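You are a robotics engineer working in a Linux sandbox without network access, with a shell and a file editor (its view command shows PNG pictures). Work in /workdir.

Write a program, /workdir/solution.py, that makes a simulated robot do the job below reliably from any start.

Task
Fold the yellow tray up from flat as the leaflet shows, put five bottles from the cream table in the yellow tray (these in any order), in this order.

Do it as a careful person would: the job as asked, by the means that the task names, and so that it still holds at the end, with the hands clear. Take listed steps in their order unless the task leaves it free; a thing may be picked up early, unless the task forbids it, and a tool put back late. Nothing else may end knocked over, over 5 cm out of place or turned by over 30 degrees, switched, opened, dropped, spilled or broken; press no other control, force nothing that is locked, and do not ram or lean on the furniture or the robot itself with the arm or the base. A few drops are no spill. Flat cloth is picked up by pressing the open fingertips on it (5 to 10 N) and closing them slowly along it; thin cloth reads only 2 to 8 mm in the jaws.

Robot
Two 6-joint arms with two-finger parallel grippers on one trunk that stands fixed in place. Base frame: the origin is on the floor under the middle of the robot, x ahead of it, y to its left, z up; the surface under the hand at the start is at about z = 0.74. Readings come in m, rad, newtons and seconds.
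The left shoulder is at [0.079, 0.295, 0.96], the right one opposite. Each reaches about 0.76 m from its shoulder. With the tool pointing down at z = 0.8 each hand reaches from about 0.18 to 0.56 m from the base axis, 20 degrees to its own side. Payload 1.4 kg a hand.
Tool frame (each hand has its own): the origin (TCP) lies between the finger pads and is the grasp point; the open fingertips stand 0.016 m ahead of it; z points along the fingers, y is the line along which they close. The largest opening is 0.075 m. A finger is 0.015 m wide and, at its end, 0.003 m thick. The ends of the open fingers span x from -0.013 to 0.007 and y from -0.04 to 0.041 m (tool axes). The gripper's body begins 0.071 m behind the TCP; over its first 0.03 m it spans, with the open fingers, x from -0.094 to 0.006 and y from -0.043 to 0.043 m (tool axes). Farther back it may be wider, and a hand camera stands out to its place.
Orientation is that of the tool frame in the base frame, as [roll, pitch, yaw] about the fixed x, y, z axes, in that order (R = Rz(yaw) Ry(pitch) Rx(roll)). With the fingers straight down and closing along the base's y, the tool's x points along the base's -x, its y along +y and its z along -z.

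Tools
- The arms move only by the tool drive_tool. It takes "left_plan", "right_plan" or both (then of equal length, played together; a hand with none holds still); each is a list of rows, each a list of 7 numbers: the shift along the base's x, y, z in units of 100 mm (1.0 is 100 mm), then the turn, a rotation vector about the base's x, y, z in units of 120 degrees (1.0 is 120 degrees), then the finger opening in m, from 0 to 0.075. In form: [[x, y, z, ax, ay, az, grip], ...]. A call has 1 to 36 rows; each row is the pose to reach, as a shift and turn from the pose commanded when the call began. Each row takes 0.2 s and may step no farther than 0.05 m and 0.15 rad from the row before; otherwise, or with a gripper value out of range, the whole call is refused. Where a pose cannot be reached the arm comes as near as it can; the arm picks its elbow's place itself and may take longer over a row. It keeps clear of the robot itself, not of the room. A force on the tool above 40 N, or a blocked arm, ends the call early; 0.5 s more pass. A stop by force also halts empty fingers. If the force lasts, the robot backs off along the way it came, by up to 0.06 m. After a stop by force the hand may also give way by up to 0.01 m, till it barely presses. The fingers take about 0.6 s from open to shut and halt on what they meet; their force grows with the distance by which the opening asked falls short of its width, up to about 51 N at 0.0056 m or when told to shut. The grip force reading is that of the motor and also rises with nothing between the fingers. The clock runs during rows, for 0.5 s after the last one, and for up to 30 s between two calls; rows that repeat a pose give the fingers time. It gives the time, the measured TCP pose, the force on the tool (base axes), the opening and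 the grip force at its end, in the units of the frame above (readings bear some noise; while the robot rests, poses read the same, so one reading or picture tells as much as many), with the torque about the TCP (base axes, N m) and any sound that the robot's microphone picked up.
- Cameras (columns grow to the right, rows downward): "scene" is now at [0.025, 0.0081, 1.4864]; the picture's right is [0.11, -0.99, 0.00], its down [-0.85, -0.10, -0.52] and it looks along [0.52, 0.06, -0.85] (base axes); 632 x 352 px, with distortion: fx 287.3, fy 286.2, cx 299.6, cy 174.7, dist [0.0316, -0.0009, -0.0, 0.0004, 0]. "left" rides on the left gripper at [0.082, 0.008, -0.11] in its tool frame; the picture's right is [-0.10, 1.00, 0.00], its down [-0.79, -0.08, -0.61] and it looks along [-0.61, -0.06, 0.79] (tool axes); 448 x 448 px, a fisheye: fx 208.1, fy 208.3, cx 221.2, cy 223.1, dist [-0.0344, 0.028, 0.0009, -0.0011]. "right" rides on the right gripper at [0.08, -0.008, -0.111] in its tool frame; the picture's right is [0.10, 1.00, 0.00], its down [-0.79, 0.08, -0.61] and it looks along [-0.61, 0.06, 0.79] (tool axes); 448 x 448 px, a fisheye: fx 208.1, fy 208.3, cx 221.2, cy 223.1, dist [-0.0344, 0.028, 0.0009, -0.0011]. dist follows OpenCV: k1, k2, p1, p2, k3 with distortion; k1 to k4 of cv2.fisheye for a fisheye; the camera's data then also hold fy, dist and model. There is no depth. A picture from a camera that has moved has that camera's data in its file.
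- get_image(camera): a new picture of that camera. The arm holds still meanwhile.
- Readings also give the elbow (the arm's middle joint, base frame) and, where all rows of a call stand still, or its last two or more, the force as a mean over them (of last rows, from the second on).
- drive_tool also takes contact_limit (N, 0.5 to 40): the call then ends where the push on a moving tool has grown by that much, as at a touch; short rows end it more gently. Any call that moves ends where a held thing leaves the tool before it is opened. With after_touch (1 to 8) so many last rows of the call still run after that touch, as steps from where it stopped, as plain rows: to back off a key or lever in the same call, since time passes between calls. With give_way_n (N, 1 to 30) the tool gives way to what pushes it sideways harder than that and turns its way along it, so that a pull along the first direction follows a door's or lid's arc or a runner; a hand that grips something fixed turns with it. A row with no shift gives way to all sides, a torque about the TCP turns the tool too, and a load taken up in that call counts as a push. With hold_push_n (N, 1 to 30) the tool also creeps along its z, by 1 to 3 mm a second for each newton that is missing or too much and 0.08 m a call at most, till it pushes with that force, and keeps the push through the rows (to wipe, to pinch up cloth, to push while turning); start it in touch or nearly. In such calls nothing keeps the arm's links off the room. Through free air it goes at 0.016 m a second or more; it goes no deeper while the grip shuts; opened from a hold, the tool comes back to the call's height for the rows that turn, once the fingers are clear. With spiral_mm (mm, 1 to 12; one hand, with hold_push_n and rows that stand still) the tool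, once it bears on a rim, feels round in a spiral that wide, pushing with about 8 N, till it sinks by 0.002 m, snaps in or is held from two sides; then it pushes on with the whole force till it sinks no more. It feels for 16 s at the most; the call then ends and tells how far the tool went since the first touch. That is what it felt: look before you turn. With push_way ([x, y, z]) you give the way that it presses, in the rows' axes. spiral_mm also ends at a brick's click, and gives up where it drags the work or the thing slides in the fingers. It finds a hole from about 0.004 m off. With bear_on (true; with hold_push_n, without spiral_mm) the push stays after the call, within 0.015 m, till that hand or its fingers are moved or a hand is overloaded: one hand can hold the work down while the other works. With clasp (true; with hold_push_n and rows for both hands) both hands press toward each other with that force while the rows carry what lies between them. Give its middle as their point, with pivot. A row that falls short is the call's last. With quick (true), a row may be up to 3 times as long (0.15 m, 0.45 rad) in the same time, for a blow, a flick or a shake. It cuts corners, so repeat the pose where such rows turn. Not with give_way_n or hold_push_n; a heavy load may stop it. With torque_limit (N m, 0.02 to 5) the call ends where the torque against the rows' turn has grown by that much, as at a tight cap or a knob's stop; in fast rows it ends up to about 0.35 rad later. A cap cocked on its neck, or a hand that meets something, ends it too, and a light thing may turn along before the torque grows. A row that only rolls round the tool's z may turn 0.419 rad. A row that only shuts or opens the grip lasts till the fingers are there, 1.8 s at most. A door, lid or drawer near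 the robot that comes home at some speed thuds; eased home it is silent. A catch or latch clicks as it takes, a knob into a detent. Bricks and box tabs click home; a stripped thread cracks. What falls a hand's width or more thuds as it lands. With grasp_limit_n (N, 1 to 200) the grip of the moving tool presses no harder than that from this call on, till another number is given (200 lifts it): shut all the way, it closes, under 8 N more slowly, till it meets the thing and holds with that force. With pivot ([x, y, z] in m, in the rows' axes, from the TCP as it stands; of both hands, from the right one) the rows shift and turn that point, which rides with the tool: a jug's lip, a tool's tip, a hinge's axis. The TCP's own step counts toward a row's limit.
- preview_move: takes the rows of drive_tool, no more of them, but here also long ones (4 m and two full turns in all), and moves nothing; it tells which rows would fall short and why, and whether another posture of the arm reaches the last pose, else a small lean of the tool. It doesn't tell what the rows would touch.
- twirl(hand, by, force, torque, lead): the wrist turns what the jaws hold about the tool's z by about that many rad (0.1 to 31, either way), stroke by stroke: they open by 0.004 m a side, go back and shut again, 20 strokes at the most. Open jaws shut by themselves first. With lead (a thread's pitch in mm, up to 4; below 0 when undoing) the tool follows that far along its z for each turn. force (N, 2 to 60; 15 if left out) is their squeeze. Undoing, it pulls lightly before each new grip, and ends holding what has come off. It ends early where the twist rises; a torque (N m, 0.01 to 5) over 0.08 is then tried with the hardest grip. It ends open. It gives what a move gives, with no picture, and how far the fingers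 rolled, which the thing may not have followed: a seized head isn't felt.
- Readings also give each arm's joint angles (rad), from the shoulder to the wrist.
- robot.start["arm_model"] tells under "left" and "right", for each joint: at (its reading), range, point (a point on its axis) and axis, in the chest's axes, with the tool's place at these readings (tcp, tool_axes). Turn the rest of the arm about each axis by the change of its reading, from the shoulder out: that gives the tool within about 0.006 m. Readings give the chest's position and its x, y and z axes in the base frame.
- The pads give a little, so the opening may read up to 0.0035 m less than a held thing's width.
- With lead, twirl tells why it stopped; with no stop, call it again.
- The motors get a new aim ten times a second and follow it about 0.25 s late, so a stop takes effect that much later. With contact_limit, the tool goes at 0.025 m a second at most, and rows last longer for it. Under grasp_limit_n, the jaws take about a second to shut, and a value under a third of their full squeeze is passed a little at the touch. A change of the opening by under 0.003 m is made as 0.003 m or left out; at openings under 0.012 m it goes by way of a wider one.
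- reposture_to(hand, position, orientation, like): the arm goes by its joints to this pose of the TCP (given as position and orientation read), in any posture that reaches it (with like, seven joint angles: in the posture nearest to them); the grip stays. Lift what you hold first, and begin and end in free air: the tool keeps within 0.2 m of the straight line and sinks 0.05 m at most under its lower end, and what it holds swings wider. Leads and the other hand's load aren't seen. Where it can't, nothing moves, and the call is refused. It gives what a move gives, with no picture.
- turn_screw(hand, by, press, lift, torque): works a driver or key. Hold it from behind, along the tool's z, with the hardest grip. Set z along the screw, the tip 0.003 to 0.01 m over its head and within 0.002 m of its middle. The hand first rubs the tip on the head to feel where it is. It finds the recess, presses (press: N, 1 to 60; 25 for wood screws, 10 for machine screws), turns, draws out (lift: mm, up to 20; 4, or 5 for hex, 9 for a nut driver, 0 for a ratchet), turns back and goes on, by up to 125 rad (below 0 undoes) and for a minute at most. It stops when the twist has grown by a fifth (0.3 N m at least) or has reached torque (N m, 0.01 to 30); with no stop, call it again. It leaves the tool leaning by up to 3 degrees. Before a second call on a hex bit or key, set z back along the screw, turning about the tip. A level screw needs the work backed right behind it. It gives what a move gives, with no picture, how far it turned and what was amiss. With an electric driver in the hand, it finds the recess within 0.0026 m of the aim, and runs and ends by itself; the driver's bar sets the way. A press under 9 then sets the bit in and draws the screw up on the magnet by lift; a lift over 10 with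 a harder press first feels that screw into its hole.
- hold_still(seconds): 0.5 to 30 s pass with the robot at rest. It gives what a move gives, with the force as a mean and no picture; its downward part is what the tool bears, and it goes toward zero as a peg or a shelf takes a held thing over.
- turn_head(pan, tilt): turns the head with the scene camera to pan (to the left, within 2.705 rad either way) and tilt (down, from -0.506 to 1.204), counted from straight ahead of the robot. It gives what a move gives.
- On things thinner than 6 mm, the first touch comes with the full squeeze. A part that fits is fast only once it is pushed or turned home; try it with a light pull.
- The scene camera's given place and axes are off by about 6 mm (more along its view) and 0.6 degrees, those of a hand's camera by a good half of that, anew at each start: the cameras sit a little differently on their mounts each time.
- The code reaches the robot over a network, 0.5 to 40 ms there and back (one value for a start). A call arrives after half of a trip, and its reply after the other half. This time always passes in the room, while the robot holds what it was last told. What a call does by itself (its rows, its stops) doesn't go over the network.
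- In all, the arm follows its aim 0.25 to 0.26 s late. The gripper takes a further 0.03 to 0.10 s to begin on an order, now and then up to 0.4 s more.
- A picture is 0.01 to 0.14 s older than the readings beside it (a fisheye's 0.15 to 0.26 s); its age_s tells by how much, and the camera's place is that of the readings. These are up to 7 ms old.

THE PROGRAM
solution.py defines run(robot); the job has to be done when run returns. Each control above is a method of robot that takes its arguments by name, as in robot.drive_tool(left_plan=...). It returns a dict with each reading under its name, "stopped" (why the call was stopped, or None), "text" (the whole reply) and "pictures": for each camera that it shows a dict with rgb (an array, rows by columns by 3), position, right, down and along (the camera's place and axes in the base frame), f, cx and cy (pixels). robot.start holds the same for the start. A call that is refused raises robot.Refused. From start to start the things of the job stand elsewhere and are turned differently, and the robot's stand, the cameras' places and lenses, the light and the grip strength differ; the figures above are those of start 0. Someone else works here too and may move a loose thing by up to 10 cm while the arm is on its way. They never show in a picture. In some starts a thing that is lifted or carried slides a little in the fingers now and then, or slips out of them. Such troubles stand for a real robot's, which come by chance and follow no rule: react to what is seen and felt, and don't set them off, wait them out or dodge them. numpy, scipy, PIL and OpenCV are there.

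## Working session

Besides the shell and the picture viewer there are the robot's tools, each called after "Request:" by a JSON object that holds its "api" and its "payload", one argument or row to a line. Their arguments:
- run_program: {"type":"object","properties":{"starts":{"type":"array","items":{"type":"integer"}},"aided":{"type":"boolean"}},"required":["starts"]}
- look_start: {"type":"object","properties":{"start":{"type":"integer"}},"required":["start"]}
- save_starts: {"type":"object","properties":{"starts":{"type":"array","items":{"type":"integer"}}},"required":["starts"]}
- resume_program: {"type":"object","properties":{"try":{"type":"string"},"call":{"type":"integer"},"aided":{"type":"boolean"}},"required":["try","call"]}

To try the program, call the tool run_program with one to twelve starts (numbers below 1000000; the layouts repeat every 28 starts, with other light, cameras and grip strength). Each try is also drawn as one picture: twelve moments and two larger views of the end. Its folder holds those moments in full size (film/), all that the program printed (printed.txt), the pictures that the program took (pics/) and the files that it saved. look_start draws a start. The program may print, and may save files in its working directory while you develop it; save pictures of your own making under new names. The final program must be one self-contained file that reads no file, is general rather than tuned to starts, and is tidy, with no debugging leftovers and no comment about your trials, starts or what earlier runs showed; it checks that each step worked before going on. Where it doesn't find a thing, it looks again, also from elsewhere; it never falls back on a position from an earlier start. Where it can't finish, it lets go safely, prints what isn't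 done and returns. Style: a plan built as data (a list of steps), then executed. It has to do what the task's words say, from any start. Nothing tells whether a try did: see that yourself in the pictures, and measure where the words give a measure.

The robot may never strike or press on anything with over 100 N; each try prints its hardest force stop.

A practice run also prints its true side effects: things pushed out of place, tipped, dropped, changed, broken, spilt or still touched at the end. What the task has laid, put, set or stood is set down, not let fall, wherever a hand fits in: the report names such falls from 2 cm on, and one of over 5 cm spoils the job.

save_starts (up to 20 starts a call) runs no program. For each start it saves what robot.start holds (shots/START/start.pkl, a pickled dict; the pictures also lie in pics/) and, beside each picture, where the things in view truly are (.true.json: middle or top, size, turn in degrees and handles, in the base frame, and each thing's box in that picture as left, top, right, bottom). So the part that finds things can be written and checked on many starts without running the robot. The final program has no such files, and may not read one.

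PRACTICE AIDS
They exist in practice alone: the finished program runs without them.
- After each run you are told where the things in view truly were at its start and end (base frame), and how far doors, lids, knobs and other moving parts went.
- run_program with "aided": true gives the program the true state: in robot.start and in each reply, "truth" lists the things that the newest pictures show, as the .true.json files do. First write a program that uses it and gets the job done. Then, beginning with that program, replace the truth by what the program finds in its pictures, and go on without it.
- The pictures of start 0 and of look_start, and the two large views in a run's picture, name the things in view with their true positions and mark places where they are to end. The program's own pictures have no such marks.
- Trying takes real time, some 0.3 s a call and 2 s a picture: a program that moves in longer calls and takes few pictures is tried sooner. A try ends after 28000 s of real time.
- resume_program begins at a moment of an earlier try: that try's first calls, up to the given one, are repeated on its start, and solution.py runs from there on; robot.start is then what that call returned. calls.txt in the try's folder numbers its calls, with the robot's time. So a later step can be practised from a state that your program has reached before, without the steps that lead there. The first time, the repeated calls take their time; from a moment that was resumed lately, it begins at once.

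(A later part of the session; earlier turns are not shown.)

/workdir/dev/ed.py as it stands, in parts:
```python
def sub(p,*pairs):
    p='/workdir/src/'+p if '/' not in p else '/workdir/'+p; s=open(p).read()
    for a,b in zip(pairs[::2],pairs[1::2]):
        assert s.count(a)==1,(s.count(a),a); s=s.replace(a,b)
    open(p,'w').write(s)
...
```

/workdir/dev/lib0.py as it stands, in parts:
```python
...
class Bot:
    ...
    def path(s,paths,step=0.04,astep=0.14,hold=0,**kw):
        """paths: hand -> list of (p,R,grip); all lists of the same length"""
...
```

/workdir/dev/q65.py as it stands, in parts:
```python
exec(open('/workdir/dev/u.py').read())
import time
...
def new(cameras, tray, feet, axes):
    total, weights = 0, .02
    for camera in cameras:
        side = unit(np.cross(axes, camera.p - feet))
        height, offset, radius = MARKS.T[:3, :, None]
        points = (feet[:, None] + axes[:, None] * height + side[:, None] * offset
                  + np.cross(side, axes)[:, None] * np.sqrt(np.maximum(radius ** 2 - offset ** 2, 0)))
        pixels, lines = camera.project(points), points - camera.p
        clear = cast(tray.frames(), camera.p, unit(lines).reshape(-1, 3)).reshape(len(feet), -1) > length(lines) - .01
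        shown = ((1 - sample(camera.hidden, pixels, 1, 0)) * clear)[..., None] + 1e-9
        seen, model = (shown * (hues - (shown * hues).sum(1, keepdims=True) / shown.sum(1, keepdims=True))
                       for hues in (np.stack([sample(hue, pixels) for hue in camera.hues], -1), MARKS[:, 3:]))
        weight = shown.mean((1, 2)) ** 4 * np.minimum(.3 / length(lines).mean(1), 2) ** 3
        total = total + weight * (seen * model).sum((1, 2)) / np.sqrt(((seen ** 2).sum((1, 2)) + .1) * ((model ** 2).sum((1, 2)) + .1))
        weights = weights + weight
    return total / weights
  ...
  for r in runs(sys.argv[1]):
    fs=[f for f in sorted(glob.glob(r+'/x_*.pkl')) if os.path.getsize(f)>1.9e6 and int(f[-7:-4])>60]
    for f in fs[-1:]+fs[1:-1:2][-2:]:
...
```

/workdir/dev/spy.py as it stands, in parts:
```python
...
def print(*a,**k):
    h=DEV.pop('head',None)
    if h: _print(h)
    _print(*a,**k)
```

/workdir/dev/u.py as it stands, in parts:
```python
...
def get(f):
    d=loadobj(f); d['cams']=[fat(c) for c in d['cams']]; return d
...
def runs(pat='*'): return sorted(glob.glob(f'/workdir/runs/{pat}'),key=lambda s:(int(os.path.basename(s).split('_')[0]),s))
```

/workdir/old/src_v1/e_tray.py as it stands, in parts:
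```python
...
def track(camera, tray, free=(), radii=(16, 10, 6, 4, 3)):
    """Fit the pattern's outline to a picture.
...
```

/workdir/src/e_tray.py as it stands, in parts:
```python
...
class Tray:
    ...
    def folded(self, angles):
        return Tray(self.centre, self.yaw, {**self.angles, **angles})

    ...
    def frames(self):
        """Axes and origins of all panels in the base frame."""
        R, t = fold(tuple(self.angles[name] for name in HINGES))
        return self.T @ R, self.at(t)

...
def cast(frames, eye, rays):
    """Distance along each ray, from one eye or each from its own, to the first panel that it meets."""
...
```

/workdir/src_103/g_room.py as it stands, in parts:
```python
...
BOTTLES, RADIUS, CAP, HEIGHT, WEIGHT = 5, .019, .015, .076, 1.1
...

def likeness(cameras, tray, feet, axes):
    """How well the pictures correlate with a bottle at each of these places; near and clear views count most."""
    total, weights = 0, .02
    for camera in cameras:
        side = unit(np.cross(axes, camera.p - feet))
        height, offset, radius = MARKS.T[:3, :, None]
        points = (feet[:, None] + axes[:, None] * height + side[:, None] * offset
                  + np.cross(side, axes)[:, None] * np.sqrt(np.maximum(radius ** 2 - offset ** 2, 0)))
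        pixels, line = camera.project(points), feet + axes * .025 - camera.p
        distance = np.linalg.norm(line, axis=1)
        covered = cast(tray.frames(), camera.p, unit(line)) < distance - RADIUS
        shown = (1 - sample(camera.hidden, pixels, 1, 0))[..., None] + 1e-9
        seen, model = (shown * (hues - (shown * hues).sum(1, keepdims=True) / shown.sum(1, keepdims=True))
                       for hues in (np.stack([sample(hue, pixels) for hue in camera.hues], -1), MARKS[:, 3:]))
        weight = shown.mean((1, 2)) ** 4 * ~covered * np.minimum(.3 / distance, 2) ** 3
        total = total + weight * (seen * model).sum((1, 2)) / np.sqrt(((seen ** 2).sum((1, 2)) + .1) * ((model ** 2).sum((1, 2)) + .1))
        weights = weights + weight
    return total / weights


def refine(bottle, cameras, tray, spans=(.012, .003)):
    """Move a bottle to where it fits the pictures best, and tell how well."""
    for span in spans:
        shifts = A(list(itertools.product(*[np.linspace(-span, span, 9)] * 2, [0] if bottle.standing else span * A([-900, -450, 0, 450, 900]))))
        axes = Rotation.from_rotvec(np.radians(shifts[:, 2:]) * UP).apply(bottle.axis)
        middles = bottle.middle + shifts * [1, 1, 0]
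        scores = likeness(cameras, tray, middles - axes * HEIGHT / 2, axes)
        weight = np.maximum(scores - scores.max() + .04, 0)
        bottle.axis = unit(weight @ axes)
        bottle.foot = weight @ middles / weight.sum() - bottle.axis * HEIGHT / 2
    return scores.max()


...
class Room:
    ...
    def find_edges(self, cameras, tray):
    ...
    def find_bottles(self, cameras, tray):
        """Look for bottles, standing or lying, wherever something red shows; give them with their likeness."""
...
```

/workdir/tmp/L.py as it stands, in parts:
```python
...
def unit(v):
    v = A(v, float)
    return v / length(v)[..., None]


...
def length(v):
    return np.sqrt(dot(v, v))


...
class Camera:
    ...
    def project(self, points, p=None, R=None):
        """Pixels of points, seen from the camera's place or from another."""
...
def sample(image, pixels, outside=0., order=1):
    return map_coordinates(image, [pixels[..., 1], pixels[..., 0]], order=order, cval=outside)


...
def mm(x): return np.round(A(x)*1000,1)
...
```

```bash
cd /workdir && cp src_103/b_kin.py src_103/h_moves.py src_103/e_tray.py src/ && python3 - <<'E'
import sys; sys.path.insert(0,'dev')
from ed import *
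sub('src/g_room.py',
'''        pixels, line = camera.project(points), feet + axes * .025 - camera.p
        distance = np.linalg.norm(line, axis=1)
        covered = cast(tray.frames(), camera.p, unit(line)) < distance - RADIUS
        shown = (1 - sample(camera.hidden, pixels, 1, 0))[..., None] + 1e-9
''','''        pixels, lines = camera.project(points), points - camera.p
        clear = cast(tray.frames(), camera.p, unit(lines).reshape(-1, 3)).reshape(len(feet), -1) > length(lines) - .01
        shown = (clear * (1 - sample(camera.hidden, pixels, 1, 0)))[..., None] + 1e-9
''',
"** 4 * ~covered * np.minimum(.3 / distance, 2) ** 3","** 4 * np.minimum(.3 / length(lines).mean(1), 2) ** 3")
E
diff -r src_103 src; ./mk3.sh dev/z3.py
cat > dev/q67.py <<'E'
exec(open('/workdir/dev/u.py').read())
import time
new=likeness
src=open('/workdir/src_103/g_room.py').read(); exec(src[src.index('def likeness'):src.index('def refine')]); old=likeness
S={0:[],1:[]}
for r in runs(sys.argv[1]):
    fs=[f for f in sorted(glob.glob(r+'/x_*.pkl')) if os.path.getsize(f)>1.9e6]
    for f in fs[:2]:
        d=get(f)
        if len(d['cams'])<3: continue
        tray=d['tray'].folded({}); track(tray,d['cams']); room=d['room']; out=[]
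        if not room.bottles: room.find_edges(d['cams'],tray)
        F=[]
        for k,fn in enumerate((old,new)):
            globals()['likeness']=fn; t0=time.time()
            found=room.find_bottles(d['cams'],tray); F.append(found); S[k]+=list(found.values()); dt=time.time()-t0
        dist=max(min(length(a.middle-b.middle) for a in F[0]) for b in F[1])
        print(f[14:],len(F[0]),len(F[1]),mm(dist),round(min(F[0].values()),2),round(min(F[1].values()),2),round(dt,1),flush=True)
for k in (0,1): print(len(S[k]),np.percentile(S[k],[0,1,5,25,50]))
E
timeout 560 python3 dev/q67.py '099*' 2>&1 | grep -v Deprec
```

```text
diff -r src_103/g_room.py src/g_room.py
48,51c48,50
<         pixels, line = camera.project(points), feet + axes * .025 - camera.p
<         distance = np.linalg.norm(line, axis=1)
<         covered = cast(tray.frames(), camera.p, unit(line)) < distance - RADIUS
<         shown = (1 - sample(camera.hidden, pixels, 1, 0))[..., None] + 1e-9
---
>         pixels, lines = camera.project(points), points - camera.p
>         clear = cast(tray.frames(), camera.p, unit(lines).reshape(-1, 3)).reshape(len(feet), -1) > length(lines) - .01
>         shown = (clear * (1 - sample(camera.hidden, pixels, 1, 0)))[..., None] + 1e-9
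54c53
<         weight = shown.mean((1, 2)) ** 4 * ~covered * np.minimum(.3 / distance, 2) ** 3
---
>         weight = shown.mean((1, 2)) ** 4 * np.minimum(.3 / length(lines).mean(1), 2) ** 3
diff -r src_103/j_steps.py src/j_steps.py
29a30
>         self.missed = []                            # bottles that were gone for and not seen from close by
501a503,511
>     def pin_down(self, side, bottle):
>         """Place a bottle by a close look. One that this misses, though it was since found there anew, is just screened."""
>         close, self.handled = Bottle(bottle.foot, bottle.axis), bottle
>         if refine(close, [self.rig.picture(side)], self.tray, (.016, .004)) >= FAINT:
>             bottle.foot, bottle.axis = close.foot, close.axis
>         elif all(missed.distance(bottle.middle) > 0 for missed in self.missed):
>             self.missed.append(bottle)
>             raise Trouble('the bottle is no longer there')
> 
507,509c517
<         self.handled = bottle
<         if refine(bottle, [self.rig.picture(side)], self.tray, (.016, .004)) < FAINT:
<             raise Trouble('the bottle is no longer there')
---
>         self.pin_down(side, bottle)
099_start140/x_036.pkl 5 5 0.0 0.78 0.78 2.8
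099_start140/x_088.pkl 5 5 0.0 0.84 0.85 2.0
099_start141/x_036.pkl 5 5 0.0 0.84 0.85 5.3
099_start141/x_088.pkl 5 5 0.0 0.86 0.87 2.1
099_start142/x_036.pkl 5 5 0.0 0.62 0.62 1.7
099_start142/x_074.pkl 5 5 0.0 0.61 0.61 1.8
099_start143/x_036.pkl 5 5 0.0 0.85 0.85 1.7
099_start143/x_089.pkl 5 5 0.0 0.85 0.85 1.8
099_start144/x_036.pkl 5 5 0.0 0.85 0.85 2.2
099_start144/x_072.pkl 5 5 0.0 0.85 0.85 2.1
099_start146/x_036.pkl 5 5 0.0 0.86 0.86 2.0
099_start146/x_066.pkl 5 5 0.0 0.84 0.84 2.2
099_start153/x_036.pkl 5 5 0.1 0.85 0.85 2.5
099_start153/x_072.pkl 5 5 0.0 0.83 0.84 2.2
099_start158/x_036.pkl 5 5 0.0 0.82 0.82 1.9
099_start158/x_072.pkl 5 5 0.0 0.82 0.82 1.8
099_start159/x_036.pkl 5 5 0.0 0.83 0.84 2.4
099_start159/x_072.pkl 5 5 0.0 0.83 0.83 5.5
099_start160/x_037.pkl 5 5 0.0 0.59 0.6 1.9
099_start160/x_073.pkl 5 5 0.0 0.69 0.7 2.4
099_start161/x_036.pkl 5 5 0.1 0.51 0.51 2.5
099_start161/x_070.pkl 5 5 0.1 0.52 0.52 3.2
099_start162/x_036.pkl 5 5 0.5 0.84 0.86 3.5
099_start162/x_082.pkl 5 5 0.1 0.85 0.85 3.6
120 [0.5139 0.5331 0.7715 0.8519 0.8709]
120 [0.5142 0.5339 0.7769 0.8555 0.8737]
```

Request:
{"api": "run_program", "payload": {
  "starts": [191,193,188,184,168,219,221,216,212,218,220,215],
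  "aided": true
}}

```text
start 191: the program ran to its end; ended at 1126 s after 408 calls; force stops 0; side effects: none; picture: runs/104_start191/film.png
truly, at the start (base frame, m): yellow tray middle [0.553, 0.248, 0.741], turned 63.0 degrees; bottle middle [0.458, 0.464, 0.778], turned -107.0 degrees; yellow tray inside top [0.549, 0.25, 0.743], turned 63.0 degrees; bottle middle [0.639, 0.47, 0.778], turned 113.0 degrees; bottle middle [0.531, 0.491, 0.778], turned 14.0 degrees; bottle middle [0.485, -0.09, 0.778], turned -147.0 degrees; bottle middle [0.682, 0.025, 0.778], turned -123.0 degrees; deer card middle [0.403, -0.302, 0.824], turned -90.0 degrees; fish card middle [0.465, -0.38, 0.824], turned -90.0 degrees; car card middle [0.521, -0.458, 0.824], turned -90.0 degrees; yellow tray left back ear middle [0.407, 0.164, 0.741], turned to 0.0 degrees (shut 90.0, open 0.0); yellow tray back wall middle [0.469, 0.29, 0.741], turned to 0.0 degrees (shut 90.0, open 0.0); yellow tray right back ear middle [0.534, 0.415, 0.741], turned to 0.0 degrees (shut 90.0, open 0.0); yellow tray left outer wall middle [0.491, 0.125, 0.741], turned to 0.0 degrees (shut 90.0, open 0.0); yellow tray left wall top middle [0.478, 0.101, 0.741], turned to 0.0 degrees (shut 90.0, open 0.0); yellow tray left inner wall middle [0.466, 0.077, 0.741], turned to 0.0 degrees (shut 90.0, open 0.0)
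truly, at the end (base frame, m): yellow tray middle [0.433, 0.131, 0.741], turned 84.0 degrees; bottle middle [0.41, 0.195, 0.781], turned 158.0 degrees; yellow tray inside top [0.429, 0.131, 0.743], turned 84.0 degrees; bottle middle [0.399, 0.07, 0.781], turned 21.0 degrees; bottle middle [0.453, 0.196, 0.781], turned 135.0 degrees; bottle middle [0.456, 0.064, 0.781], turned 147.0 degrees; bottle middle [0.429, 0.137, 0.781], turned -126.0 degrees; deer card middle [0.403, -0.302, 0.824], turned -90.0 degrees; yellow tray right wall top middle [0.444, 0.241, 0.789], turned to 90.7 degrees (shut 90.0, open 0.0); yellow tray back wall middle [0.364, 0.138, 0.766], turned to 90.6 degrees (shut 90.0, open 0.0); fish card middle [0.465, -0.38, 0.824], turned -90.0 degrees; yellow tray right inner wall middle [0.443, 0.237, 0.766], turned to 88.4 degrees (shut 90.0, open 0.0); yellow tray right outer wall middle [0.444, 0.244, 0.766], turned to 89.4 degrees (shut 90.0, open 0.0); yellow tray left wall top middle [0.422, 0.021, 0.789], turned to 92.1 degrees (shut 90.0, open 0.0); yellow tray front wall middle [0.502, 0.124, 0.766], turned to 89.4 degrees (shut 90.0, open 0.0); car card middle [0.521, -0.458, 0.824], turned -90.0 degrees
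truly, parts that move: yellow tray left back ear turns from 90 (shut) to 0 (open) degrees: 0 at the start, 0 to 132.1 on the way, 89.6 at the end; yellow tray back wall turns from 90 (shut) to 0 (open) degrees: 0 at the start, 0 to 92.7 on the way, 90.6 at the end; yellow tray right back ear turns from 90 (shut) to 0 (open) degrees: 0 at the start, 0 to 135.7 on the way, 89.6 at the end; yellow tray left outer wall turns from 90 (shut) to 0 (open) degrees: 0 at the start, -0.1 to 90.6 on the way, 89.4 at the end; yellow tray left wall top turns from 90 (shut) to 0 (open) degrees: 0 at the start, 0 to 99.9 on the way, 92.1 at the end; yellow tray left inner wall turns from 90 (shut) to 0 (open) degrees: 0 at the start, 0 to 110.2 on the way, 87.1 at the end; yellow tray right outer wall turns from 90 (shut) to 0 (open) degrees: 0 at the start, -0.2 to 90.7 on the way, 89.4 at the end; yellow tray right wall top turns from 90 (shut) to 0 (open) degrees: 0 at the start, 0 to 99.5 on the way, 90.7 at the end

start 193: the program ran to its end; ended at 966 s after 371 calls; force stops 0; side effects: none; picture: runs/104_start193/film.png
truly, at the start (base frame, m): yellow tray middle [0.544, 0.22, 0.741], turned 113.0 degrees; bottle middle [0.679, 0.47, 0.778], turned 65.0 degrees; yellow tray inside top [0.54, 0.218, 0.743], turned 113.0 degrees; bottle middle [0.489, -0.06, 0.778], turned -156.0 degrees; bottle middle [0.669, 0.396, 0.778], turned -13.0 degrees; bottle middle [0.611, -0.093, 0.778], turned -96.0 degrees; bottle middle [0.515, 0.504, 0.778], turned -96.0 degrees; yellow tray right back ear middle [0.404, 0.313, 0.741], turned to 0.0 degrees (shut 90.0, open 0.0); deer card middle [0.453, -0.302, 0.824], turned -90.0 degrees; fish card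 middle [0.515, -0.38, 0.824], turned -90.0 degrees; yellow tray right inner wall middle [0.469, 0.396, 0.741], turned to 0.0 degrees (shut 90.0, open 0.0); yellow tray right wall top middle [0.48, 0.372, 0.741], turned to 0.0 degrees (shut 90.0, open 0.0); yellow tray right outer wall middle [0.49, 0.346, 0.741], turned to 0.0 degrees (shut 90.0, open 0.0); yellow tray back wall middle [0.458, 0.184, 0.741], turned to 0.0 degrees (shut 90.0, open 0.0); car card middle [0.571, -0.458, 0.824], turned -90.0 degrees; yellow tray right front ear middle [0.574, 0.385, 0.741], turned to 0.0 degrees (shut 90.0, open 0.0)
truly, at the end (base frame, m): yellow tray middle [0.485, 0.129, 0.741], turned 85.0 degrees; bottle middle [0.451, 0.066, 0.781], turned 172.0 degrees; yellow tray inside top [0.481, 0.129, 0.743], turned 85.0 degrees; bottle middle [0.463, 0.2, 0.781], turned -108.0 degrees; bottle middle [0.501, 0.055, 0.781], turned -20.0 degrees; bottle middle [0.515, 0.192, 0.781], turned 51.0 degrees; bottle middle [0.481, 0.13, 0.781], turned -87.0 degrees; deer card middle [0.453, -0.302, 0.824], turned -90.0 degrees; yellow tray right wall top middle [0.494, 0.238, 0.79], turned to 90.5 degrees (shut 90.0, open 0.0); yellow tray back wall middle [0.416, 0.134, 0.766], turned to 90.6 degrees (shut 90.0, open 0.0); yellow tray right inner wall middle [0.494, 0.235, 0.766], turned to 88.6 degrees (shut 90.0, open 0.0); yellow tray right outer wall middle [0.495, 0.242, 0.766], turned to 89.4 degrees (shut 90.0, open 0.0); fish card middle [0.515, -0.38, 0.824], turned -90.0 degrees; yellow tray left wall top middle [0.475, 0.019, 0.789], turned to 90.7 degrees (shut 90.0, open 0.0); yellow tray front wall middle [0.554, 0.123, 0.766], turned to 89.4 degrees (shut 90.0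, open 0.0); yellow tray left inner wall middle [0.476, 0.023, 0.766], turned to 88.4 degrees (shut 90.0, open 0.0)
truly, parts that move: yellow tray right back ear turns from 90 (shut) to 0 (open) degrees: 0 at the start, 0 to 135.2 on the way, 89.6 at the end; yellow tray right inner wall turns from 90 (shut) to 0 (open) degrees: 0 at the start, 0 to 106.5 on the way, 88.6 at the end; yellow tray right wall top turns from 90 (shut) to 0 (open) degrees: 0 at the start, -0.1 to 99.6 on the way, 90.5 at the end; yellow tray right outer wall turns from 90 (shut) to 0 (open) degrees: 0 at the start, -0.1 to 90.6 on the way, 89.4 at the end; yellow tray back wall turns from 90 (shut) to 0 (open) degrees: 0 at the start, 0 to 92.9 on the way, 90.6 at the end; yellow tray right front ear turns from 90 (shut) to 0 (open) degrees: 0 at the start, -3.3 to 135.1 on the way, 89.6 at the end; yellow tray left back ear turns from 90 (shut) to 0 (open) degrees: 0 at the start, 0 to 131.4 on the way, 89.6 at the end; yellow tray front wall turns from 90 (shut) to 0 (open) degrees: 0 at the start, 0 to 139.8 on the way, 89.4 at the end

start 188: the program ran to its end; ended at 1045 s after 382 calls; force stops 1, the hardest at 40 N; side effects: none; picture: runs/104_start188/film.png
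truly, at the start (base frame, m): yellow tray middle [0.517, 0.173, 0.741], turned -84.0 degrees; bottle middle [0.402, -0.033, 0.778], turned -170.0 degrees; yellow tray inside top [0.521, 0.174, 0.743], turned -84.0 degrees; bottle middle [0.425, 0.432, 0.778], turned -124.0 degrees; bottle middle [0.728, 0.407, 0.778], turned 106.0 degrees; bottle middle [0.635, -0.069, 0.778], turned -105.0 degrees; bottle middle [0.489, 0.489, 0.778], turned 1.0 degrees; deer card middle [0.403, -0.302, 0.824], turned -90.0 degrees; fish card middle [0.465, -0.38, 0.824], turned -90.0 degrees; car card middle [0.521, -0.458, 0.824], turned -90.0 degrees; yellow tray left front ear middle [0.412, 0.304, 0.741], turned to 0.0 degrees (shut 90.0, open 0.0); yellow tray front wall middle [0.425, 0.164, 0.741], turned to 0.0 degrees (shut 90.0, open 0.0); yellow tray left wall top middle [0.501, 0.337, 0.741], turned to 0.0 degrees (shut 90.0, open 0.0); yellow tray left inner wall middle [0.499, 0.364, 0.741], turned to 0.0 degrees (shut 90.0, open 0.0); yellow tray left outer wall middle [0.504, 0.31, 0.741], turned to 0.0 degrees (shut 90.0, open 0.0); yellow tray left back ear middle [0.595, 0.322, 0.741], turned to 0.0 degrees (shut 90.0, open 0.0)
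truly, at the end (base frame, m): yellow tray middle [0.433, 0.096, 0.741], turned -105.0 degrees; bottle middle [0.388, 0.04, 0.781], turned 125.0 degrees; yellow tray inside top [0.437, 0.095, 0.743], turned -105.0 degrees; bottle middle [0.427, 0.167, 0.781], turned -152.0 degrees; bottle middle [0.434, 0.099, 0.781], turned -51.0 degrees; bottle middle [0.442, 0.021, 0.781], turned -133.0 degrees; bottle middle [0.48, 0.152, 0.781], turned 84.0 degrees; deer card middle [0.403, -0.302, 0.824], turned -90.0 degrees; fish card middle [0.465, -0.38, 0.824], turned -90.0 degrees; yellow tray left wall top middle [0.462, 0.202, 0.789], turned to 90.8 degrees (shut 90.0, open 0.0); yellow tray front wall middle [0.366, 0.114, 0.766], turned to 90.6 degrees (shut 90.0, open 0.0); yellow tray left outer wall middle [0.463, 0.205, 0.766], turned to 89.4 degrees (shut 90.0, open 0.0); yellow tray left inner wall middle [0.461, 0.198, 0.766], turned to 88.4 degrees (shut 90.0, open 0.0); yellow tray right wall top middle [0.403, -0.01, 0.79], turned to 88.8 degrees (shut 90.0, open 0.0); yellow tray right outer wall middle [0.402, -0.014, 0.766], turned to 89.4 degrees (shut 90.0, open 0.0); car card middle [0.521, -0.458, 0.824], turned -90.0 degrees
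truly, parts that move: yellow tray left front ear turns from 90 (shut) to 0 (open) degrees: 0 at the start, 0 to 134.9 on the way, 89.6 at the end; yellow tray front wall turns from 90 (shut) to 0 (open) degrees: 0 at the start, 0 to 92 on the way, 90.6 at the end; yellow tray left wall top turns from 90 (shut) to 0 (open) degrees: 0 at the start, 0 to 99.6 on the way, 90.8 at the end; yellow tray left inner wall turns from 90 (shut) to 0 (open) degrees: 0 at the start, 0 to 110 on the way, 88.4 at the end; yellow tray left outer wall turns from 90 (shut) to 0 (open) degrees: 0 at the start, -0.1 to 90.6 on the way, 89.4 at the end; yellow tray left back ear turns from 90 (shut) to 0 (open) degrees: 0 at the start, -3.7 to 125.5 on the way, 89.6 at the end; yellow tray right front ear turns from 90 (shut) to 0 (open) degrees: 0 at the start, 0 to 132.7 on the way, 89.6 at the end; yellow tray back wall turns from 90 (shut) to 0 (open) degrees: 0 at the start, 0 to 140.2 on the way, 89.4 at the end

start 184: the program ran to its end; ended at 935 s after 354 calls; force stops 0; side effects: none; picture: runs/104_start184/film.png
truly, at the start (base frame, m): yellow tray middle [0.485, 0.247, 0.741], turned -96.0 degrees; bottle middle [0.35, 0.493, 0.778], turned -105.0 degrees; yellow tray inside top [0.489, 0.247, 0.743], turned -96.0 degrees; bottle middle [0.572, 0.481, 0.778], turned 96.0 degrees; bottle middle [0.376, 0.429, 0.778], turned -6.0 degrees; bottle middle [0.587, -0.083, 0.778], turned -97.0 degrees; bottle middle [0.363, -0.058, 0.778], turned 156.0 degrees; deer card middle [0.353, -0.302, 0.824], turned -90.0 degrees; fish card middle [0.415, -0.38, 0.824], turned -90.0 degrees; car card middle [0.471, -0.458, 0.824], turned -90.0 degrees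; yellow tray left front ear middle [0.409, 0.397, 0.741], turned to 0.0 degrees (shut 90.0, open 0.0); yellow tray left inner wall middle [0.506, 0.438, 0.741], turned to 0.0 degrees (shut 90.0, open 0.0); yellow tray left wall top middle [0.503, 0.411, 0.741], turned to 0.0 degrees (shut 90.0, open 0.0); yellow tray left outer wall middle [0.5, 0.384, 0.741], turned to 0.0 degrees (shut 90.0, open 0.0); yellow tray front wall middle [0.393, 0.257, 0.741], turned to 0.0 degrees (shut 90.0, open 0.0); yellow tray left back ear middle [0.592, 0.377, 0.741], turned to 0.0 degrees (shut 90.0, open 0.0)
truly, at the end (base frame, m): yellow tray middle [0.402, 0.125, 0.741], turned -100.0 degrees; bottle middle [0.402, 0.132, 0.781], turned -5.0 degrees; yellow tray inside top [0.406, 0.124, 0.743], turned -100.0 degrees; bottle middle [0.385, 0.189, 0.781], turned -90.0 degrees; bottle middle [0.438, 0.184, 0.781], turned 91.0 degrees; bottle middle [0.364, 0.063, 0.781], turned 117.0 degrees; bottle middle [0.42, 0.053, 0.781], turned -104.0 degrees; deer card middle [0.353, -0.302, 0.824], turned -90.0 degrees; yellow tray left wall top middle [0.421, 0.233, 0.789], turned to 90.7 degrees (shut 90.0, open 0.0); fish card middle [0.415, -0.38, 0.824], turned -90.0 degrees; yellow tray front wall middle [0.334, 0.137, 0.766], turned to 90.6 degrees (shut 90.0, open 0.0); yellow tray left inner wall middle [0.42, 0.23, 0.766], turned to 88.5 degrees (shut 90.0, open 0.0); yellow tray left outer wall middle [0.422, 0.237, 0.766], turned to 89.4 degrees (shut 90.0, open 0.0); car card middle [0.471, -0.458, 0.824], turned -90.0 degrees; yellow tray back wall middle [0.47, 0.113, 0.766], turned to 89.4 degrees (shut 90.0, open 0.0); yellow tray right wall top middle [0.382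, 0.016, 0.789], turned to 91.5 degrees (shut 90.0, open 0.0)
truly, parts that move: yellow tray left front ear turns from 90 (shut) to 0 (open) degrees: 0 at the start, 0 to 137.7 on the way, 89.6 at the end; yellow tray left inner wall turns from 90 (shut) to 0 (open) degrees: 0 at the start, 0 to 111.3 on the way, 88.5 at the end; yellow tray left wall top turns from 90 (shut) to 0 (open) degrees: 0 at the start, 0 to 99.7 on the way, 90.7 at the end; yellow tray left outer wall turns from 90 (shut) to 0 (open) degrees: 0 at the start, 0 to 90.7 on the way, 89.4 at the end; yellow tray front wall turns from 90 (shut) to 0 (open) degrees: 0 at the start, 0 to 91.6 on the way, 90.6 at the end; yellow tray left back ear turns from 90 (shut) to 0 (open) degrees: 0 at the start, -2.9 to 129.9 on the way, 89.6 at the end; yellow tray right front ear turns from 90 (shut) to 0 (open) degrees: 0 at the start, 0 to 132.6 on the way, 89.6 at the end; yellow tray right outer wall turns from 90 (shut) to 0 (open) degrees: 0 at the start, 0 to 90.6 on the way, 89.4 at the end

start 168: the program ran to its end; ended at 904 s after 362 calls; force stops 0; side effects: none; picture: runs/104_start168/film.png
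truly, at the start (base frame, m): yellow tray middle [0.451, 0.109, 0.741], turned 118.0 degrees; bottle middle [0.394, 0.347, 0.778], turned -95.0 degrees; yellow tray inside top [0.448, 0.107, 0.743], turned 118.0 degrees; bottle middle [0.499, -0.203, 0.778], turned -56.0 degrees; bottle middle [0.438, 0.415, 0.778], turned -27.0 degrees; bottle middle [0.624, 0.343, 0.778], turned 54.0 degrees; bottle middle [0.379, -0.2, 0.778], turned 156.0 degrees; yellow tray right inner wall middle [0.362, 0.278, 0.741], turned to 0.0 degrees (shut 90.0, open 0.0); yellow tray right wall top middle [0.374, 0.255, 0.741], turned to 0.0 degrees (shut 90.0, open 0.0); yellow tray right outer wall middle [0.387, 0.231, 0.741], turned to 0.0 degrees (shut 90.0, open 0.0); yellow tray right front ear middle [0.467, 0.276, 0.741], turned to 0.0 degrees (shut 90.0, open 0.0); yellow tray right back ear middle [0.305, 0.19, 0.741], turned to 0.0 degrees (shut 90.0, open 0.0); yellow tray back wall middle [0.369, 0.065, 0.741], turned to 0.0 degrees (shut 90.0, open 0.0); yellow tray left back ear middle [0.436, -0.058, 0.741], turned to 0.0 degrees (shut 90.0, open 0.0); yellow tray front wall middle [0.534, 0.153, 0.741], turned to 0.0 degrees (shut 90.0, open 0.0); yellow tray left outer wall middle [0.516, -0.013, 0.741], turned to 0.0 degrees (shut 90.0, open 0.0)
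truly, at the end (base frame, m): yellow tray middle [0.403, 0.095, 0.741], turned 73.0 degrees; bottle middle [0.393, 0.165, 0.781], turned -118.0 degrees; yellow tray inside top [0.399, 0.096, 0.743], turned 73.0 degrees; bottle middle [0.355, 0.041, 0.781], turned 127.0 degrees; bottle middle [0.41, 0.026, 0.781], turned -80.0 degrees; bottle middle [0.404, 0.09, 0.781], turned -11.0 degrees; bottle middle [0.443, 0.15, 0.781], turned 18.0 degrees; deer card middle [0.353, -0.402, 0.824], turned -90.0 degrees; yellow tray right wall top middle [0.435, 0.2, 0.789], turned to 90.6 degrees (shut 90.0, open 0.0); yellow tray back wall middle [0.337, 0.115, 0.766], turned to 90.6 degrees (shut 90.0, open 0.0); yellow tray right outer wall middle [0.436, 0.203, 0.766], turned to 89.4 degrees (shut 90.0, open 0.0); yellow tray right inner wall middle [0.434, 0.196, 0.766], turned to 88.6 degrees (shut 90.0, open 0.0); fish card middle [0.415, -0.48, 0.824], turned -90.0 degrees; yellow tray left wall top middle [0.37, -0.01, 0.79], turned to 90.2 degrees (shut 90.0, open 0.0); yellow tray left outer wall middle [0.369, -0.014, 0.766], turned to 89.4 degrees (shut 90.0, open 0.0); yellow tray front wall middle [0.469, 0.074, 0.766], turned to 89.4 degrees (shut 90.0, open 0.0)
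truly, parts that move: yellow tray right inner wall turns from 90 (shut) to 0 (open) degrees: 0 at the start, 0 to 109.9 on the way, 88.6 at the end; yellow tray right wall top turns from 90 (shut) to 0 (open) degrees: 0 at the start, -0.1 to 99.3 on the way, 90.6 at the end; yellow tray right outer wall turns from 90 (shut) to 0 (open) degrees: 0 at the start, 0 to 90.7 on the way, 89.4 at the end; yellow tray right front ear turns from 90 (shut) to 0 (open) degrees: 0 at the start, -2.5 to 127.4 on the way, 89.6 at the end; yellow tray right back ear turns from 90 (shut) to 0 (open) degrees: 0 at the start, 0 to 132.6 on the way, 89.6 at the end; yellow tray back wall turns from 90 (shut) to 0 (open) degrees: 0 at the start, 0 to 91.6 on the way, 90.6 at the end; yellow tray left back ear turns from 90 (shut) to 0 (open) degrees: 0 at the start, 0 to 128.6 on the way, 89.6 at the end; yellow tray front wall turns from 90 (shut) to 0 (open) degrees: 0 at the start, 0 to 139.3 on the way, 89.4 at the end

start 219: the program ran to its end; ended at 1115 s after 410 calls; force stops 0; side effects: none; picture: runs/104_start219/film.png
truly, at the start (base frame, m): yellow tray middle [0.553, 0.248, 0.741], turned 63.0 degrees; bottle middle [0.458, 0.464, 0.778], turned -107.0 degrees; yellow tray inside top [0.549, 0.25, 0.743], turned 63.0 degrees; bottle middle [0.639, 0.47, 0.778], turned 113.0 degrees; bottle middle [0.531, 0.491, 0.778], turned 14.0 degrees; bottle middle [0.485, -0.09, 0.778], turned -147.0 degrees; bottle middle [0.682, 0.025, 0.778], turned -123.0 degrees; yellow tray back wall middle [0.469, 0.29, 0.741], turned to 0.0 degrees (shut 90.0, open 0.0); yellow tray left back ear middle [0.407, 0.164, 0.741], turned to 0.0 degrees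 (shut 90.0, open 0.0); yellow tray right back ear middle [0.534, 0.415, 0.741], turned to 0.0 degrees (shut 90.0, open 0.0); yellow tray left inner wall middle [0.466, 0.077, 0.741], turned to 0.0 degrees (shut 90.0, open 0.0); yellow tray left wall top middle [0.478, 0.101, 0.741], turned to 0.0 degrees (shut 90.0, open 0.0); yellow tray left outer wall middle [0.491, 0.125, 0.741], turned to 0.0 degrees (shut 90.0, open 0.0); yellow tray right outer wall middle [0.614, 0.371, 0.741], turned to 0.0 degrees (shut 90.0, open 0.0); deer card middle [0.403, -0.302, 0.824], turned -90.0 degrees; yellow tray right wall top middle [0.627, 0.395, 0.741], turned to 0.0 degrees (shut 90.0, open 0.0)
truly, at the end (base frame, m): yellow tray middle [0.463, 0.16, 0.741], turned 85.0 degrees; bottle middle [0.44, 0.222, 0.781], turned 158.0 degrees; yellow tray inside top [0.459, 0.16, 0.743], turned 85.0 degrees; bottle middle [0.425, 0.102, 0.781], turned 26.0 degrees; bottle middle [0.488, 0.224, 0.781], turned 138.0 degrees; bottle middle [0.483, 0.083, 0.781], turned 135.0 degrees; bottle middle [0.458, 0.169, 0.781], turned -124.0 degrees; deer card middle [0.403, -0.302, 0.824], turned -90.0 degrees; yellow tray back wall middle [0.395, 0.166, 0.766], turned to 90.6 degrees (shut 90.0, open 0.0); fish card middle [0.465, -0.38, 0.824], turned -90.0 degrees; yellow tray right wall top middle [0.474, 0.27, 0.789], turned to 92.2 degrees (shut 90.0, open 0.0); yellow tray right inner wall middle [0.473, 0.266, 0.766], turned to 87.0 degrees (shut 90.0, open 0.0); yellow tray right outer wall middle [0.474, 0.273, 0.766], turned to 89.4 degrees (shut 90.0, open 0.0); yellow tray left wall top middle [0.453, 0.05, 0.789], turned to 92.8 degrees (shut 90.0, open 0.0); car card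 middle [0.521, -0.458, 0.824], turned -90.0 degrees; yellow tray left inner wall middle [0.453, 0.054, 0.766], turned to 86.3 degrees (shut 90.0, open 0.0)
truly, parts that move: yellow tray back wall turns from 90 (shut) to 0 (open) degrees: 0 at the start, 0 to 93.2 on the way, 90.6 at the end; yellow tray left back ear turns from 90 (shut) to 0 (open) degrees: 0 at the start, 0 to 132.6 on the way, 89.6 at the end; yellow tray right back ear turns from 90 (shut) to 0 (open) degrees: 0 at the start, 0 to 135.9 on the way, 89.6 at the end; yellow tray left inner wall turns from 90 (shut) to 0 (open) degrees: 0 at the start, 0 to 110.3 on the way, 86.3 at the end; yellow tray left wall top turns from 90 (shut) to 0 (open) degrees: 0 at the start, 0 to 99.9 on the way, 92.8 at the end; yellow tray left outer wall turns from 90 (shut) to 0 (open) degrees: 0 at the start, -0.1 to 90.6 on the way, 89.4 at the end; yellow tray right outer wall turns from 90 (shut) to 0 (open) degrees: 0 at the start, -0.2 to 90.7 on the way, 89.4 at the end; yellow tray right wall top turns from 90 (shut) to 0 (open) degrees: 0 at the start, 0 to 99.3 on the way, 92.2 at the end

start 221: the program ran to its end; ended at 962 s after 372 calls; force stops 0; side effects: none; picture: runs/104_start221/film.png
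truly, at the start (base frame, m): yellow tray middle [0.544, 0.22, 0.741], turned 113.0 degrees; bottle middle [0.679, 0.47, 0.778], turned 65.0 degrees; yellow tray inside top [0.54, 0.218, 0.743], turned 113.0 degrees; bottle middle [0.489, -0.06, 0.778], turned -156.0 degrees; bottle middle [0.669, 0.395, 0.778], turned -13.0 degrees; bottle middle [0.611, -0.093, 0.778], turned -96.0 degrees; bottle middle [0.515, 0.504, 0.778], turned -96.0 degrees; deer card middle [0.453, -0.302, 0.824], turned -90.0 degrees; yellow tray right back ear middle [0.405, 0.313, 0.741], turned to 0.0 degrees (shut 90.0, open 0.0); fish card middle [0.515, -0.38, 0.824], turned -90.0 degrees; yellow tray right inner wall middle [0.469, 0.396, 0.741], turned to 0.0 degrees (shut 90.0, open 0.0); yellow tray right wall top middle [0.48, 0.372, 0.741], turned to 0.0 degrees (shut 90.0, open 0.0); yellow tray right outer wall middle [0.49, 0.346, 0.741], turned to 0.0 degrees (shut 90.0, open 0.0); yellow tray back wall middle [0.458, 0.183, 0.741], turned to 0.0 degrees (shut 90.0, open 0.0); car card middle [0.571, -0.458, 0.824], turned -90.0 degrees; yellow tray right front ear middle [0.574, 0.385, 0.741], turned to 0.0 degrees (shut 90.0, open 0.0)
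truly, at the end (base frame, m): yellow tray middle [0.494, 0.1, 0.741], turned 83.0 degrees; bottle middle [0.49, 0.104, 0.781], turned -86.0 degrees; yellow tray inside top [0.49, 0.101, 0.743], turned 83.0 degrees; bottle middle [0.457, 0.035, 0.781], turned -117.0 degrees; bottle middle [0.474, 0.168, 0.781], turned -109.0 degrees; bottle middle [0.526, 0.162, 0.781], turned -22.0 degrees; bottle middle [0.506, 0.032, 0.781], turned 50.0 degrees; deer card middle [0.453, -0.302, 0.824], turned -90.0 degrees; yellow tray right wall top middle [0.507, 0.21, 0.789], turned to 91.2 degrees (shut 90.0, open 0.0); yellow tray back wall middle [0.425, 0.108, 0.766], turned to 89.6 degrees (shut 90.0, open 0.0); fish card middle [0.515, -0.38, 0.824], turned -90.0 degrees; yellow tray right outer wall middle [0.507, 0.213, 0.766], turned to 89.4 degrees (shut 90.0, open 0.0); yellow tray right inner wall middle [0.506, 0.206, 0.766], turned to 87.9 degrees (shut 90.0, open 0.0); yellow tray left wall top middle [0.481, -0.009, 0.79], turned to 90.4 degrees (shut 90.0, open 0.0); car card middle [0.571, -0.458, 0.824], turned -90.0 degrees; yellow tray front wall middle [0.563, 0.092, 0.766], turned to 89.4 degrees (shut 90.0, open 0.0)
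truly, parts that move: yellow tray right back ear turns from 90 (shut) to 0 (open) degrees: 0 at the start, 0 to 134.4 on the way, 89.6 at the end; yellow tray right inner wall turns from 90 (shut) to 0 (open) degrees: 0 at the start, 0 to 110.6 on the way, 87.9 at the end; yellow tray right wall top turns from 90 (shut) to 0 (open) degrees: 0 at the start, 0 to 99.8 on the way, 91.2 at the end; yellow tray right outer wall turns from 90 (shut) to 0 (open) degrees: 0 at the start, -0.2 to 90.6 on the way, 89.4 at the end; yellow tray back wall turns from 90 (shut) to 0 (open) degrees: 0 at the start, 0 to 91.6 on the way, 89.6 at the end; yellow tray right front ear turns from 90 (shut) to 0 (open) degrees: 0 at the start, -2.3 to 136.9 on the way, 89.6 at the end; yellow tray left back ear turns from 90 (shut) to 0 (open) degrees: 0 at the start, 0 to 129 on the way, 89.6 at the end; yellow tray front wall turns from 90 (shut) to 0 (open) degrees: 0 at the start, -0.1 to 139.5 on the way, 89.4 at the end

start 216: the program ran to its end; ended at 994 s after 383 calls; force stops 1, the hardest at 40 N; side effects: none; picture: runs/104_start216/film.png
truly, at the start (base frame, m): yellow tray middle [0.517, 0.173, 0.741], turned -84.0 degrees; bottle middle [0.402, -0.033, 0.778], turned -170.0 degrees; yellow tray inside top [0.521, 0.174, 0.743], turned -84.0 degrees; bottle middle [0.425, 0.432, 0.778], turned -124.0 degrees; bottle middle [0.728, 0.407, 0.778], turned 106.0 degrees; bottle middle [0.635, -0.069, 0.778], turned -105.0 degrees; bottle middle [0.489, 0.489, 0.778], turned 1.0 degrees; yellow tray left front ear middle [0.412, 0.304, 0.741], turned to 0.0 degrees (shut 90.0, open 0.0); yellow tray right front ear middle [0.44, 0.024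, 0.741], turned to 0.0 degrees (shut 90.0, open 0.0); yellow tray front wall middle [0.425, 0.164, 0.741], turned to 0.0 degrees (shut 90.0, open 0.0); yellow tray left wall top middle [0.501, 0.337, 0.741], turned to 0.0 degrees (shut 90.0, open 0.0); yellow tray left inner wall middle [0.499, 0.364, 0.741], turned to 0.0 degrees (shut 90.0, open 0.0); yellow tray left outer wall middle [0.504, 0.31, 0.741], turned to 0.0 degrees (shut 90.0, open 0.0); yellow tray right wall top middle [0.534, 0.009, 0.741], turned to 0.0 degrees (shut 90.0, open 0.0); yellow tray right inner wall middle [0.536, -0.018, 0.741], turned to 0.0 degrees (shut 90.0, open 0.0); deer card middle [0.403, -0.302, 0.824], turned -90.0 degrees
truly, at the end (base frame, m): yellow tray middle [0.44, 0.101, 0.741], turned -106.0 degrees; bottle middle [0.395, 0.041, 0.781], turned -171.0 degrees; yellow tray inside top [0.443, 0.1, 0.743], turned -106.0 degrees; bottle middle [0.431, 0.174, 0.781], turned -153.0 degrees; bottle middle [0.44, 0.101, 0.781], turned -12.0 degrees; bottle middle [0.446, 0.03, 0.781], turned -153.0 degrees; bottle middle [0.483, 0.153, 0.781], turned 61.0 degrees; deer card middle [0.403, -0.302, 0.824], turned -90.0 degrees; fish card middle [0.465, -0.38, 0.824], turned -90.0 degrees; yellow tray front wall middle [0.373, 0.121, 0.766], turned to 89.5 degrees (shut 90.0, open 0.0); yellow tray left wall top middle [0.471, 0.207, 0.789], turned to 92.5 degrees (shut 90.0, open 0.0); yellow tray left outer wall middle [0.471, 0.21, 0.766], turned to 89.4 degrees (shut 90.0, open 0.0); yellow tray left inner wall middle [0.469, 0.203, 0.766], turned to 86.7 degrees (shut 90.0, open 0.0); yellow tray right wall top middle [0.409, -0.005, 0.79], turned to 88.4 degrees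 (shut 90.0, open 0.0); yellow tray right outer wall middle [0.408, -0.008, 0.766], turned to 89.4 degrees (shut 90.0, open 0.0); car card middle [0.521, -0.458, 0.824], turned -90.0 degrees
truly, parts that move: yellow tray left front ear turns from 90 (shut) to 0 (open) degrees: 0 at the start, 0 to 136.3 on the way, 89.6 at the end; yellow tray right front ear turns from 90 (shut) to 0 (open) degrees: 0 at the start, 0 to 133 on the way, 89.6 at the end; yellow tray front wall turns from 90 (shut) to 0 (open) degrees: 0 at the start, 0 to 92.3 on the way, 89.5 at the end; yellow tray left wall top turns from 90 (shut) to 0 (open) degrees: 0 at the start, 0 to 99.2 on the way, 92.5 at the end; yellow tray left inner wall turns from 90 (shut) to 0 (open) degrees: 0 at the start, 0 to 109.1 on the way, 86.7 at the end; yellow tray left outer wall turns from 90 (shut) to 0 (open) degrees: 0 at the start, -0.7 to 90.6 on the way, 89.4 at the end; yellow tray right wall top turns from 90 (shut) to 0 (open) degrees: 0 at the start, 0 to 99.9 on the way, 88.4 at the end; yellow tray right inner wall turns from 90 (shut) to 0 (open) degrees: 0 at the start, 0 to 109.2 on the way, 90.7 at the end

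start 212: the program ran to its end; ended at 1016 s after 384 calls; force stops 1, the hardest at 40 N; side effects: none; picture: runs/104_start212/film.png
truly, at the start (base frame, m): yellow tray middle [0.485, 0.247, 0.741], turned -96.0 degrees; bottle middle [0.35, 0.493, 0.778], turned -105.0 degrees; yellow tray inside top [0.489, 0.247, 0.743], turned -96.0 degrees; bottle middle [0.572, 0.481, 0.778], turned 96.0 degrees; bottle middle [0.376, 0.429, 0.778], turned -6.0 degrees; bottle middle [0.587, -0.083, 0.778], turned -97.0 degrees; bottle middle [0.363, -0.058, 0.778], turned 156.0 degrees; yellow tray right front ear middle [0.379, 0.117, 0.741], turned to 0.0 degrees (shut 90.0, open 0.0); yellow tray front wall middle [0.393, 0.257, 0.741], turned to 0.0 degrees (shut 90.0, open 0.0); yellow tray left front ear middle [0.409, 0.397, 0.741], turned to 0.0 degrees (shut 90.0, open 0.0); yellow tray right inner wall middle [0.465, 0.057, 0.741], turned to 0.0 degrees (shut 90.0, open 0.0); yellow tray right wall top middle [0.468, 0.083, 0.741], turned to 0.0 degrees (shut 90.0, open 0.0); yellow tray right outer wall middle [0.471, 0.111, 0.741], turned to 0.0 degrees (shut 90.0, open 0.0); yellow tray left outer wall middle [0.5, 0.384, 0.741], turned to 0.0 degrees (shut 90.0, open 0.0); yellow tray left wall top middle [0.503, 0.411, 0.741], turned to 0.0 degrees (shut 90.0, open 0.0); yellow tray left inner wall middle [0.506, 0.438, 0.741], turned to 0.0 degrees (shut 90.0, open 0.0)
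truly, at the end (base frame, m): yellow tray middle [0.443, 0.097, 0.741], turned -86.0 degrees; bottle middle [0.476, 0.035, 0.781], turned -71.0 degrees; yellow tray inside top [0.447, 0.097, 0.743], turned -86.0 degrees; bottle middle [0.409, 0.157, 0.781], turned -129.0 degrees; bottle middle [0.643, 0.123, 0.778], turned 75.0 degrees; bottle middle [0.423, 0.03, 0.781], turned 111.0 degrees; bottle middle [0.459, 0.168, 0.781], turned -75.0 degrees; deer card middle [0.353, -0.302, 0.824], turned -90.0 degrees; fish card middle [0.415, -0.38, 0.824], turned -90.0 degrees; yellow tray left wall top middle [0.434, 0.207, 0.79], turned to 90.3 degrees (shut 90.0, open 0.0); yellow tray left outer wall middle [0.434, 0.21, 0.766], turned to 89.4 degrees (shut 90.0, open 0.0); yellow tray left inner wall middle [0.435, 0.203, 0.766], turned to 88.8 degrees (shut 90.0, open 0.0); yellow tray front wall middle [0.374, 0.092, 0.766], turned to 90.6 degrees (shut 90.0, open 0.0); car card middle [0.471, -0.458, 0.824], turned -90.0 degrees; yellow tray back wall middle [0.512, 0.102, 0.766], turned to 89.4 degrees (shut 90.0, open 0.0); yellow tray right wall top middle [0.451, -0.013, 0.79], turned to 90.4 degrees (shut 90.0, open 0.0)
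truly, parts that move: yellow tray right front ear turns from 90 (shut) to 0 (open) degrees: 0 at the start, 0 to 132.1 on the way, 89.6 at the end; yellow tray front wall turns from 90 (shut) to 0 (open) degrees: 0 at the start, 0 to 91.9 on the way, 90.6 at the end; yellow tray left front ear turns from 90 (shut) to 0 (open) degrees: 0 at the start, 0 to 133.4 on the way, 89.6 at the end; yellow tray right inner wall turns from 90 (shut) to 0 (open) degrees: 0 at the start, 0 to 108.8 on the way, 88.7 at the end; yellow tray right wall top turns from 90 (shut) to 0 (open) degrees: 0 at the start, 0 to 99.9 on the way, 90.4 at the end; yellow tray right outer wall turns from 90 (shut) to 0 (open) degrees: 0 at the start, 0 to 90.6 on the way, 89.4 at the end; yellow tray left outer wall turns from 90 (shut) to 0 (open) degrees: 0 at the start, 0 to 90.6 on the way, 89.4 at the end; yellow tray left wall top turns from 90 (shut) to 0 (open) degrees: 0 at the start, 0 to 99.6 on the way, 90.3 at the end

start 218: the program ran to its end; ended at 909 s after 373 calls; force stops 0; side effects: none; picture: runs/104_start218/film.png
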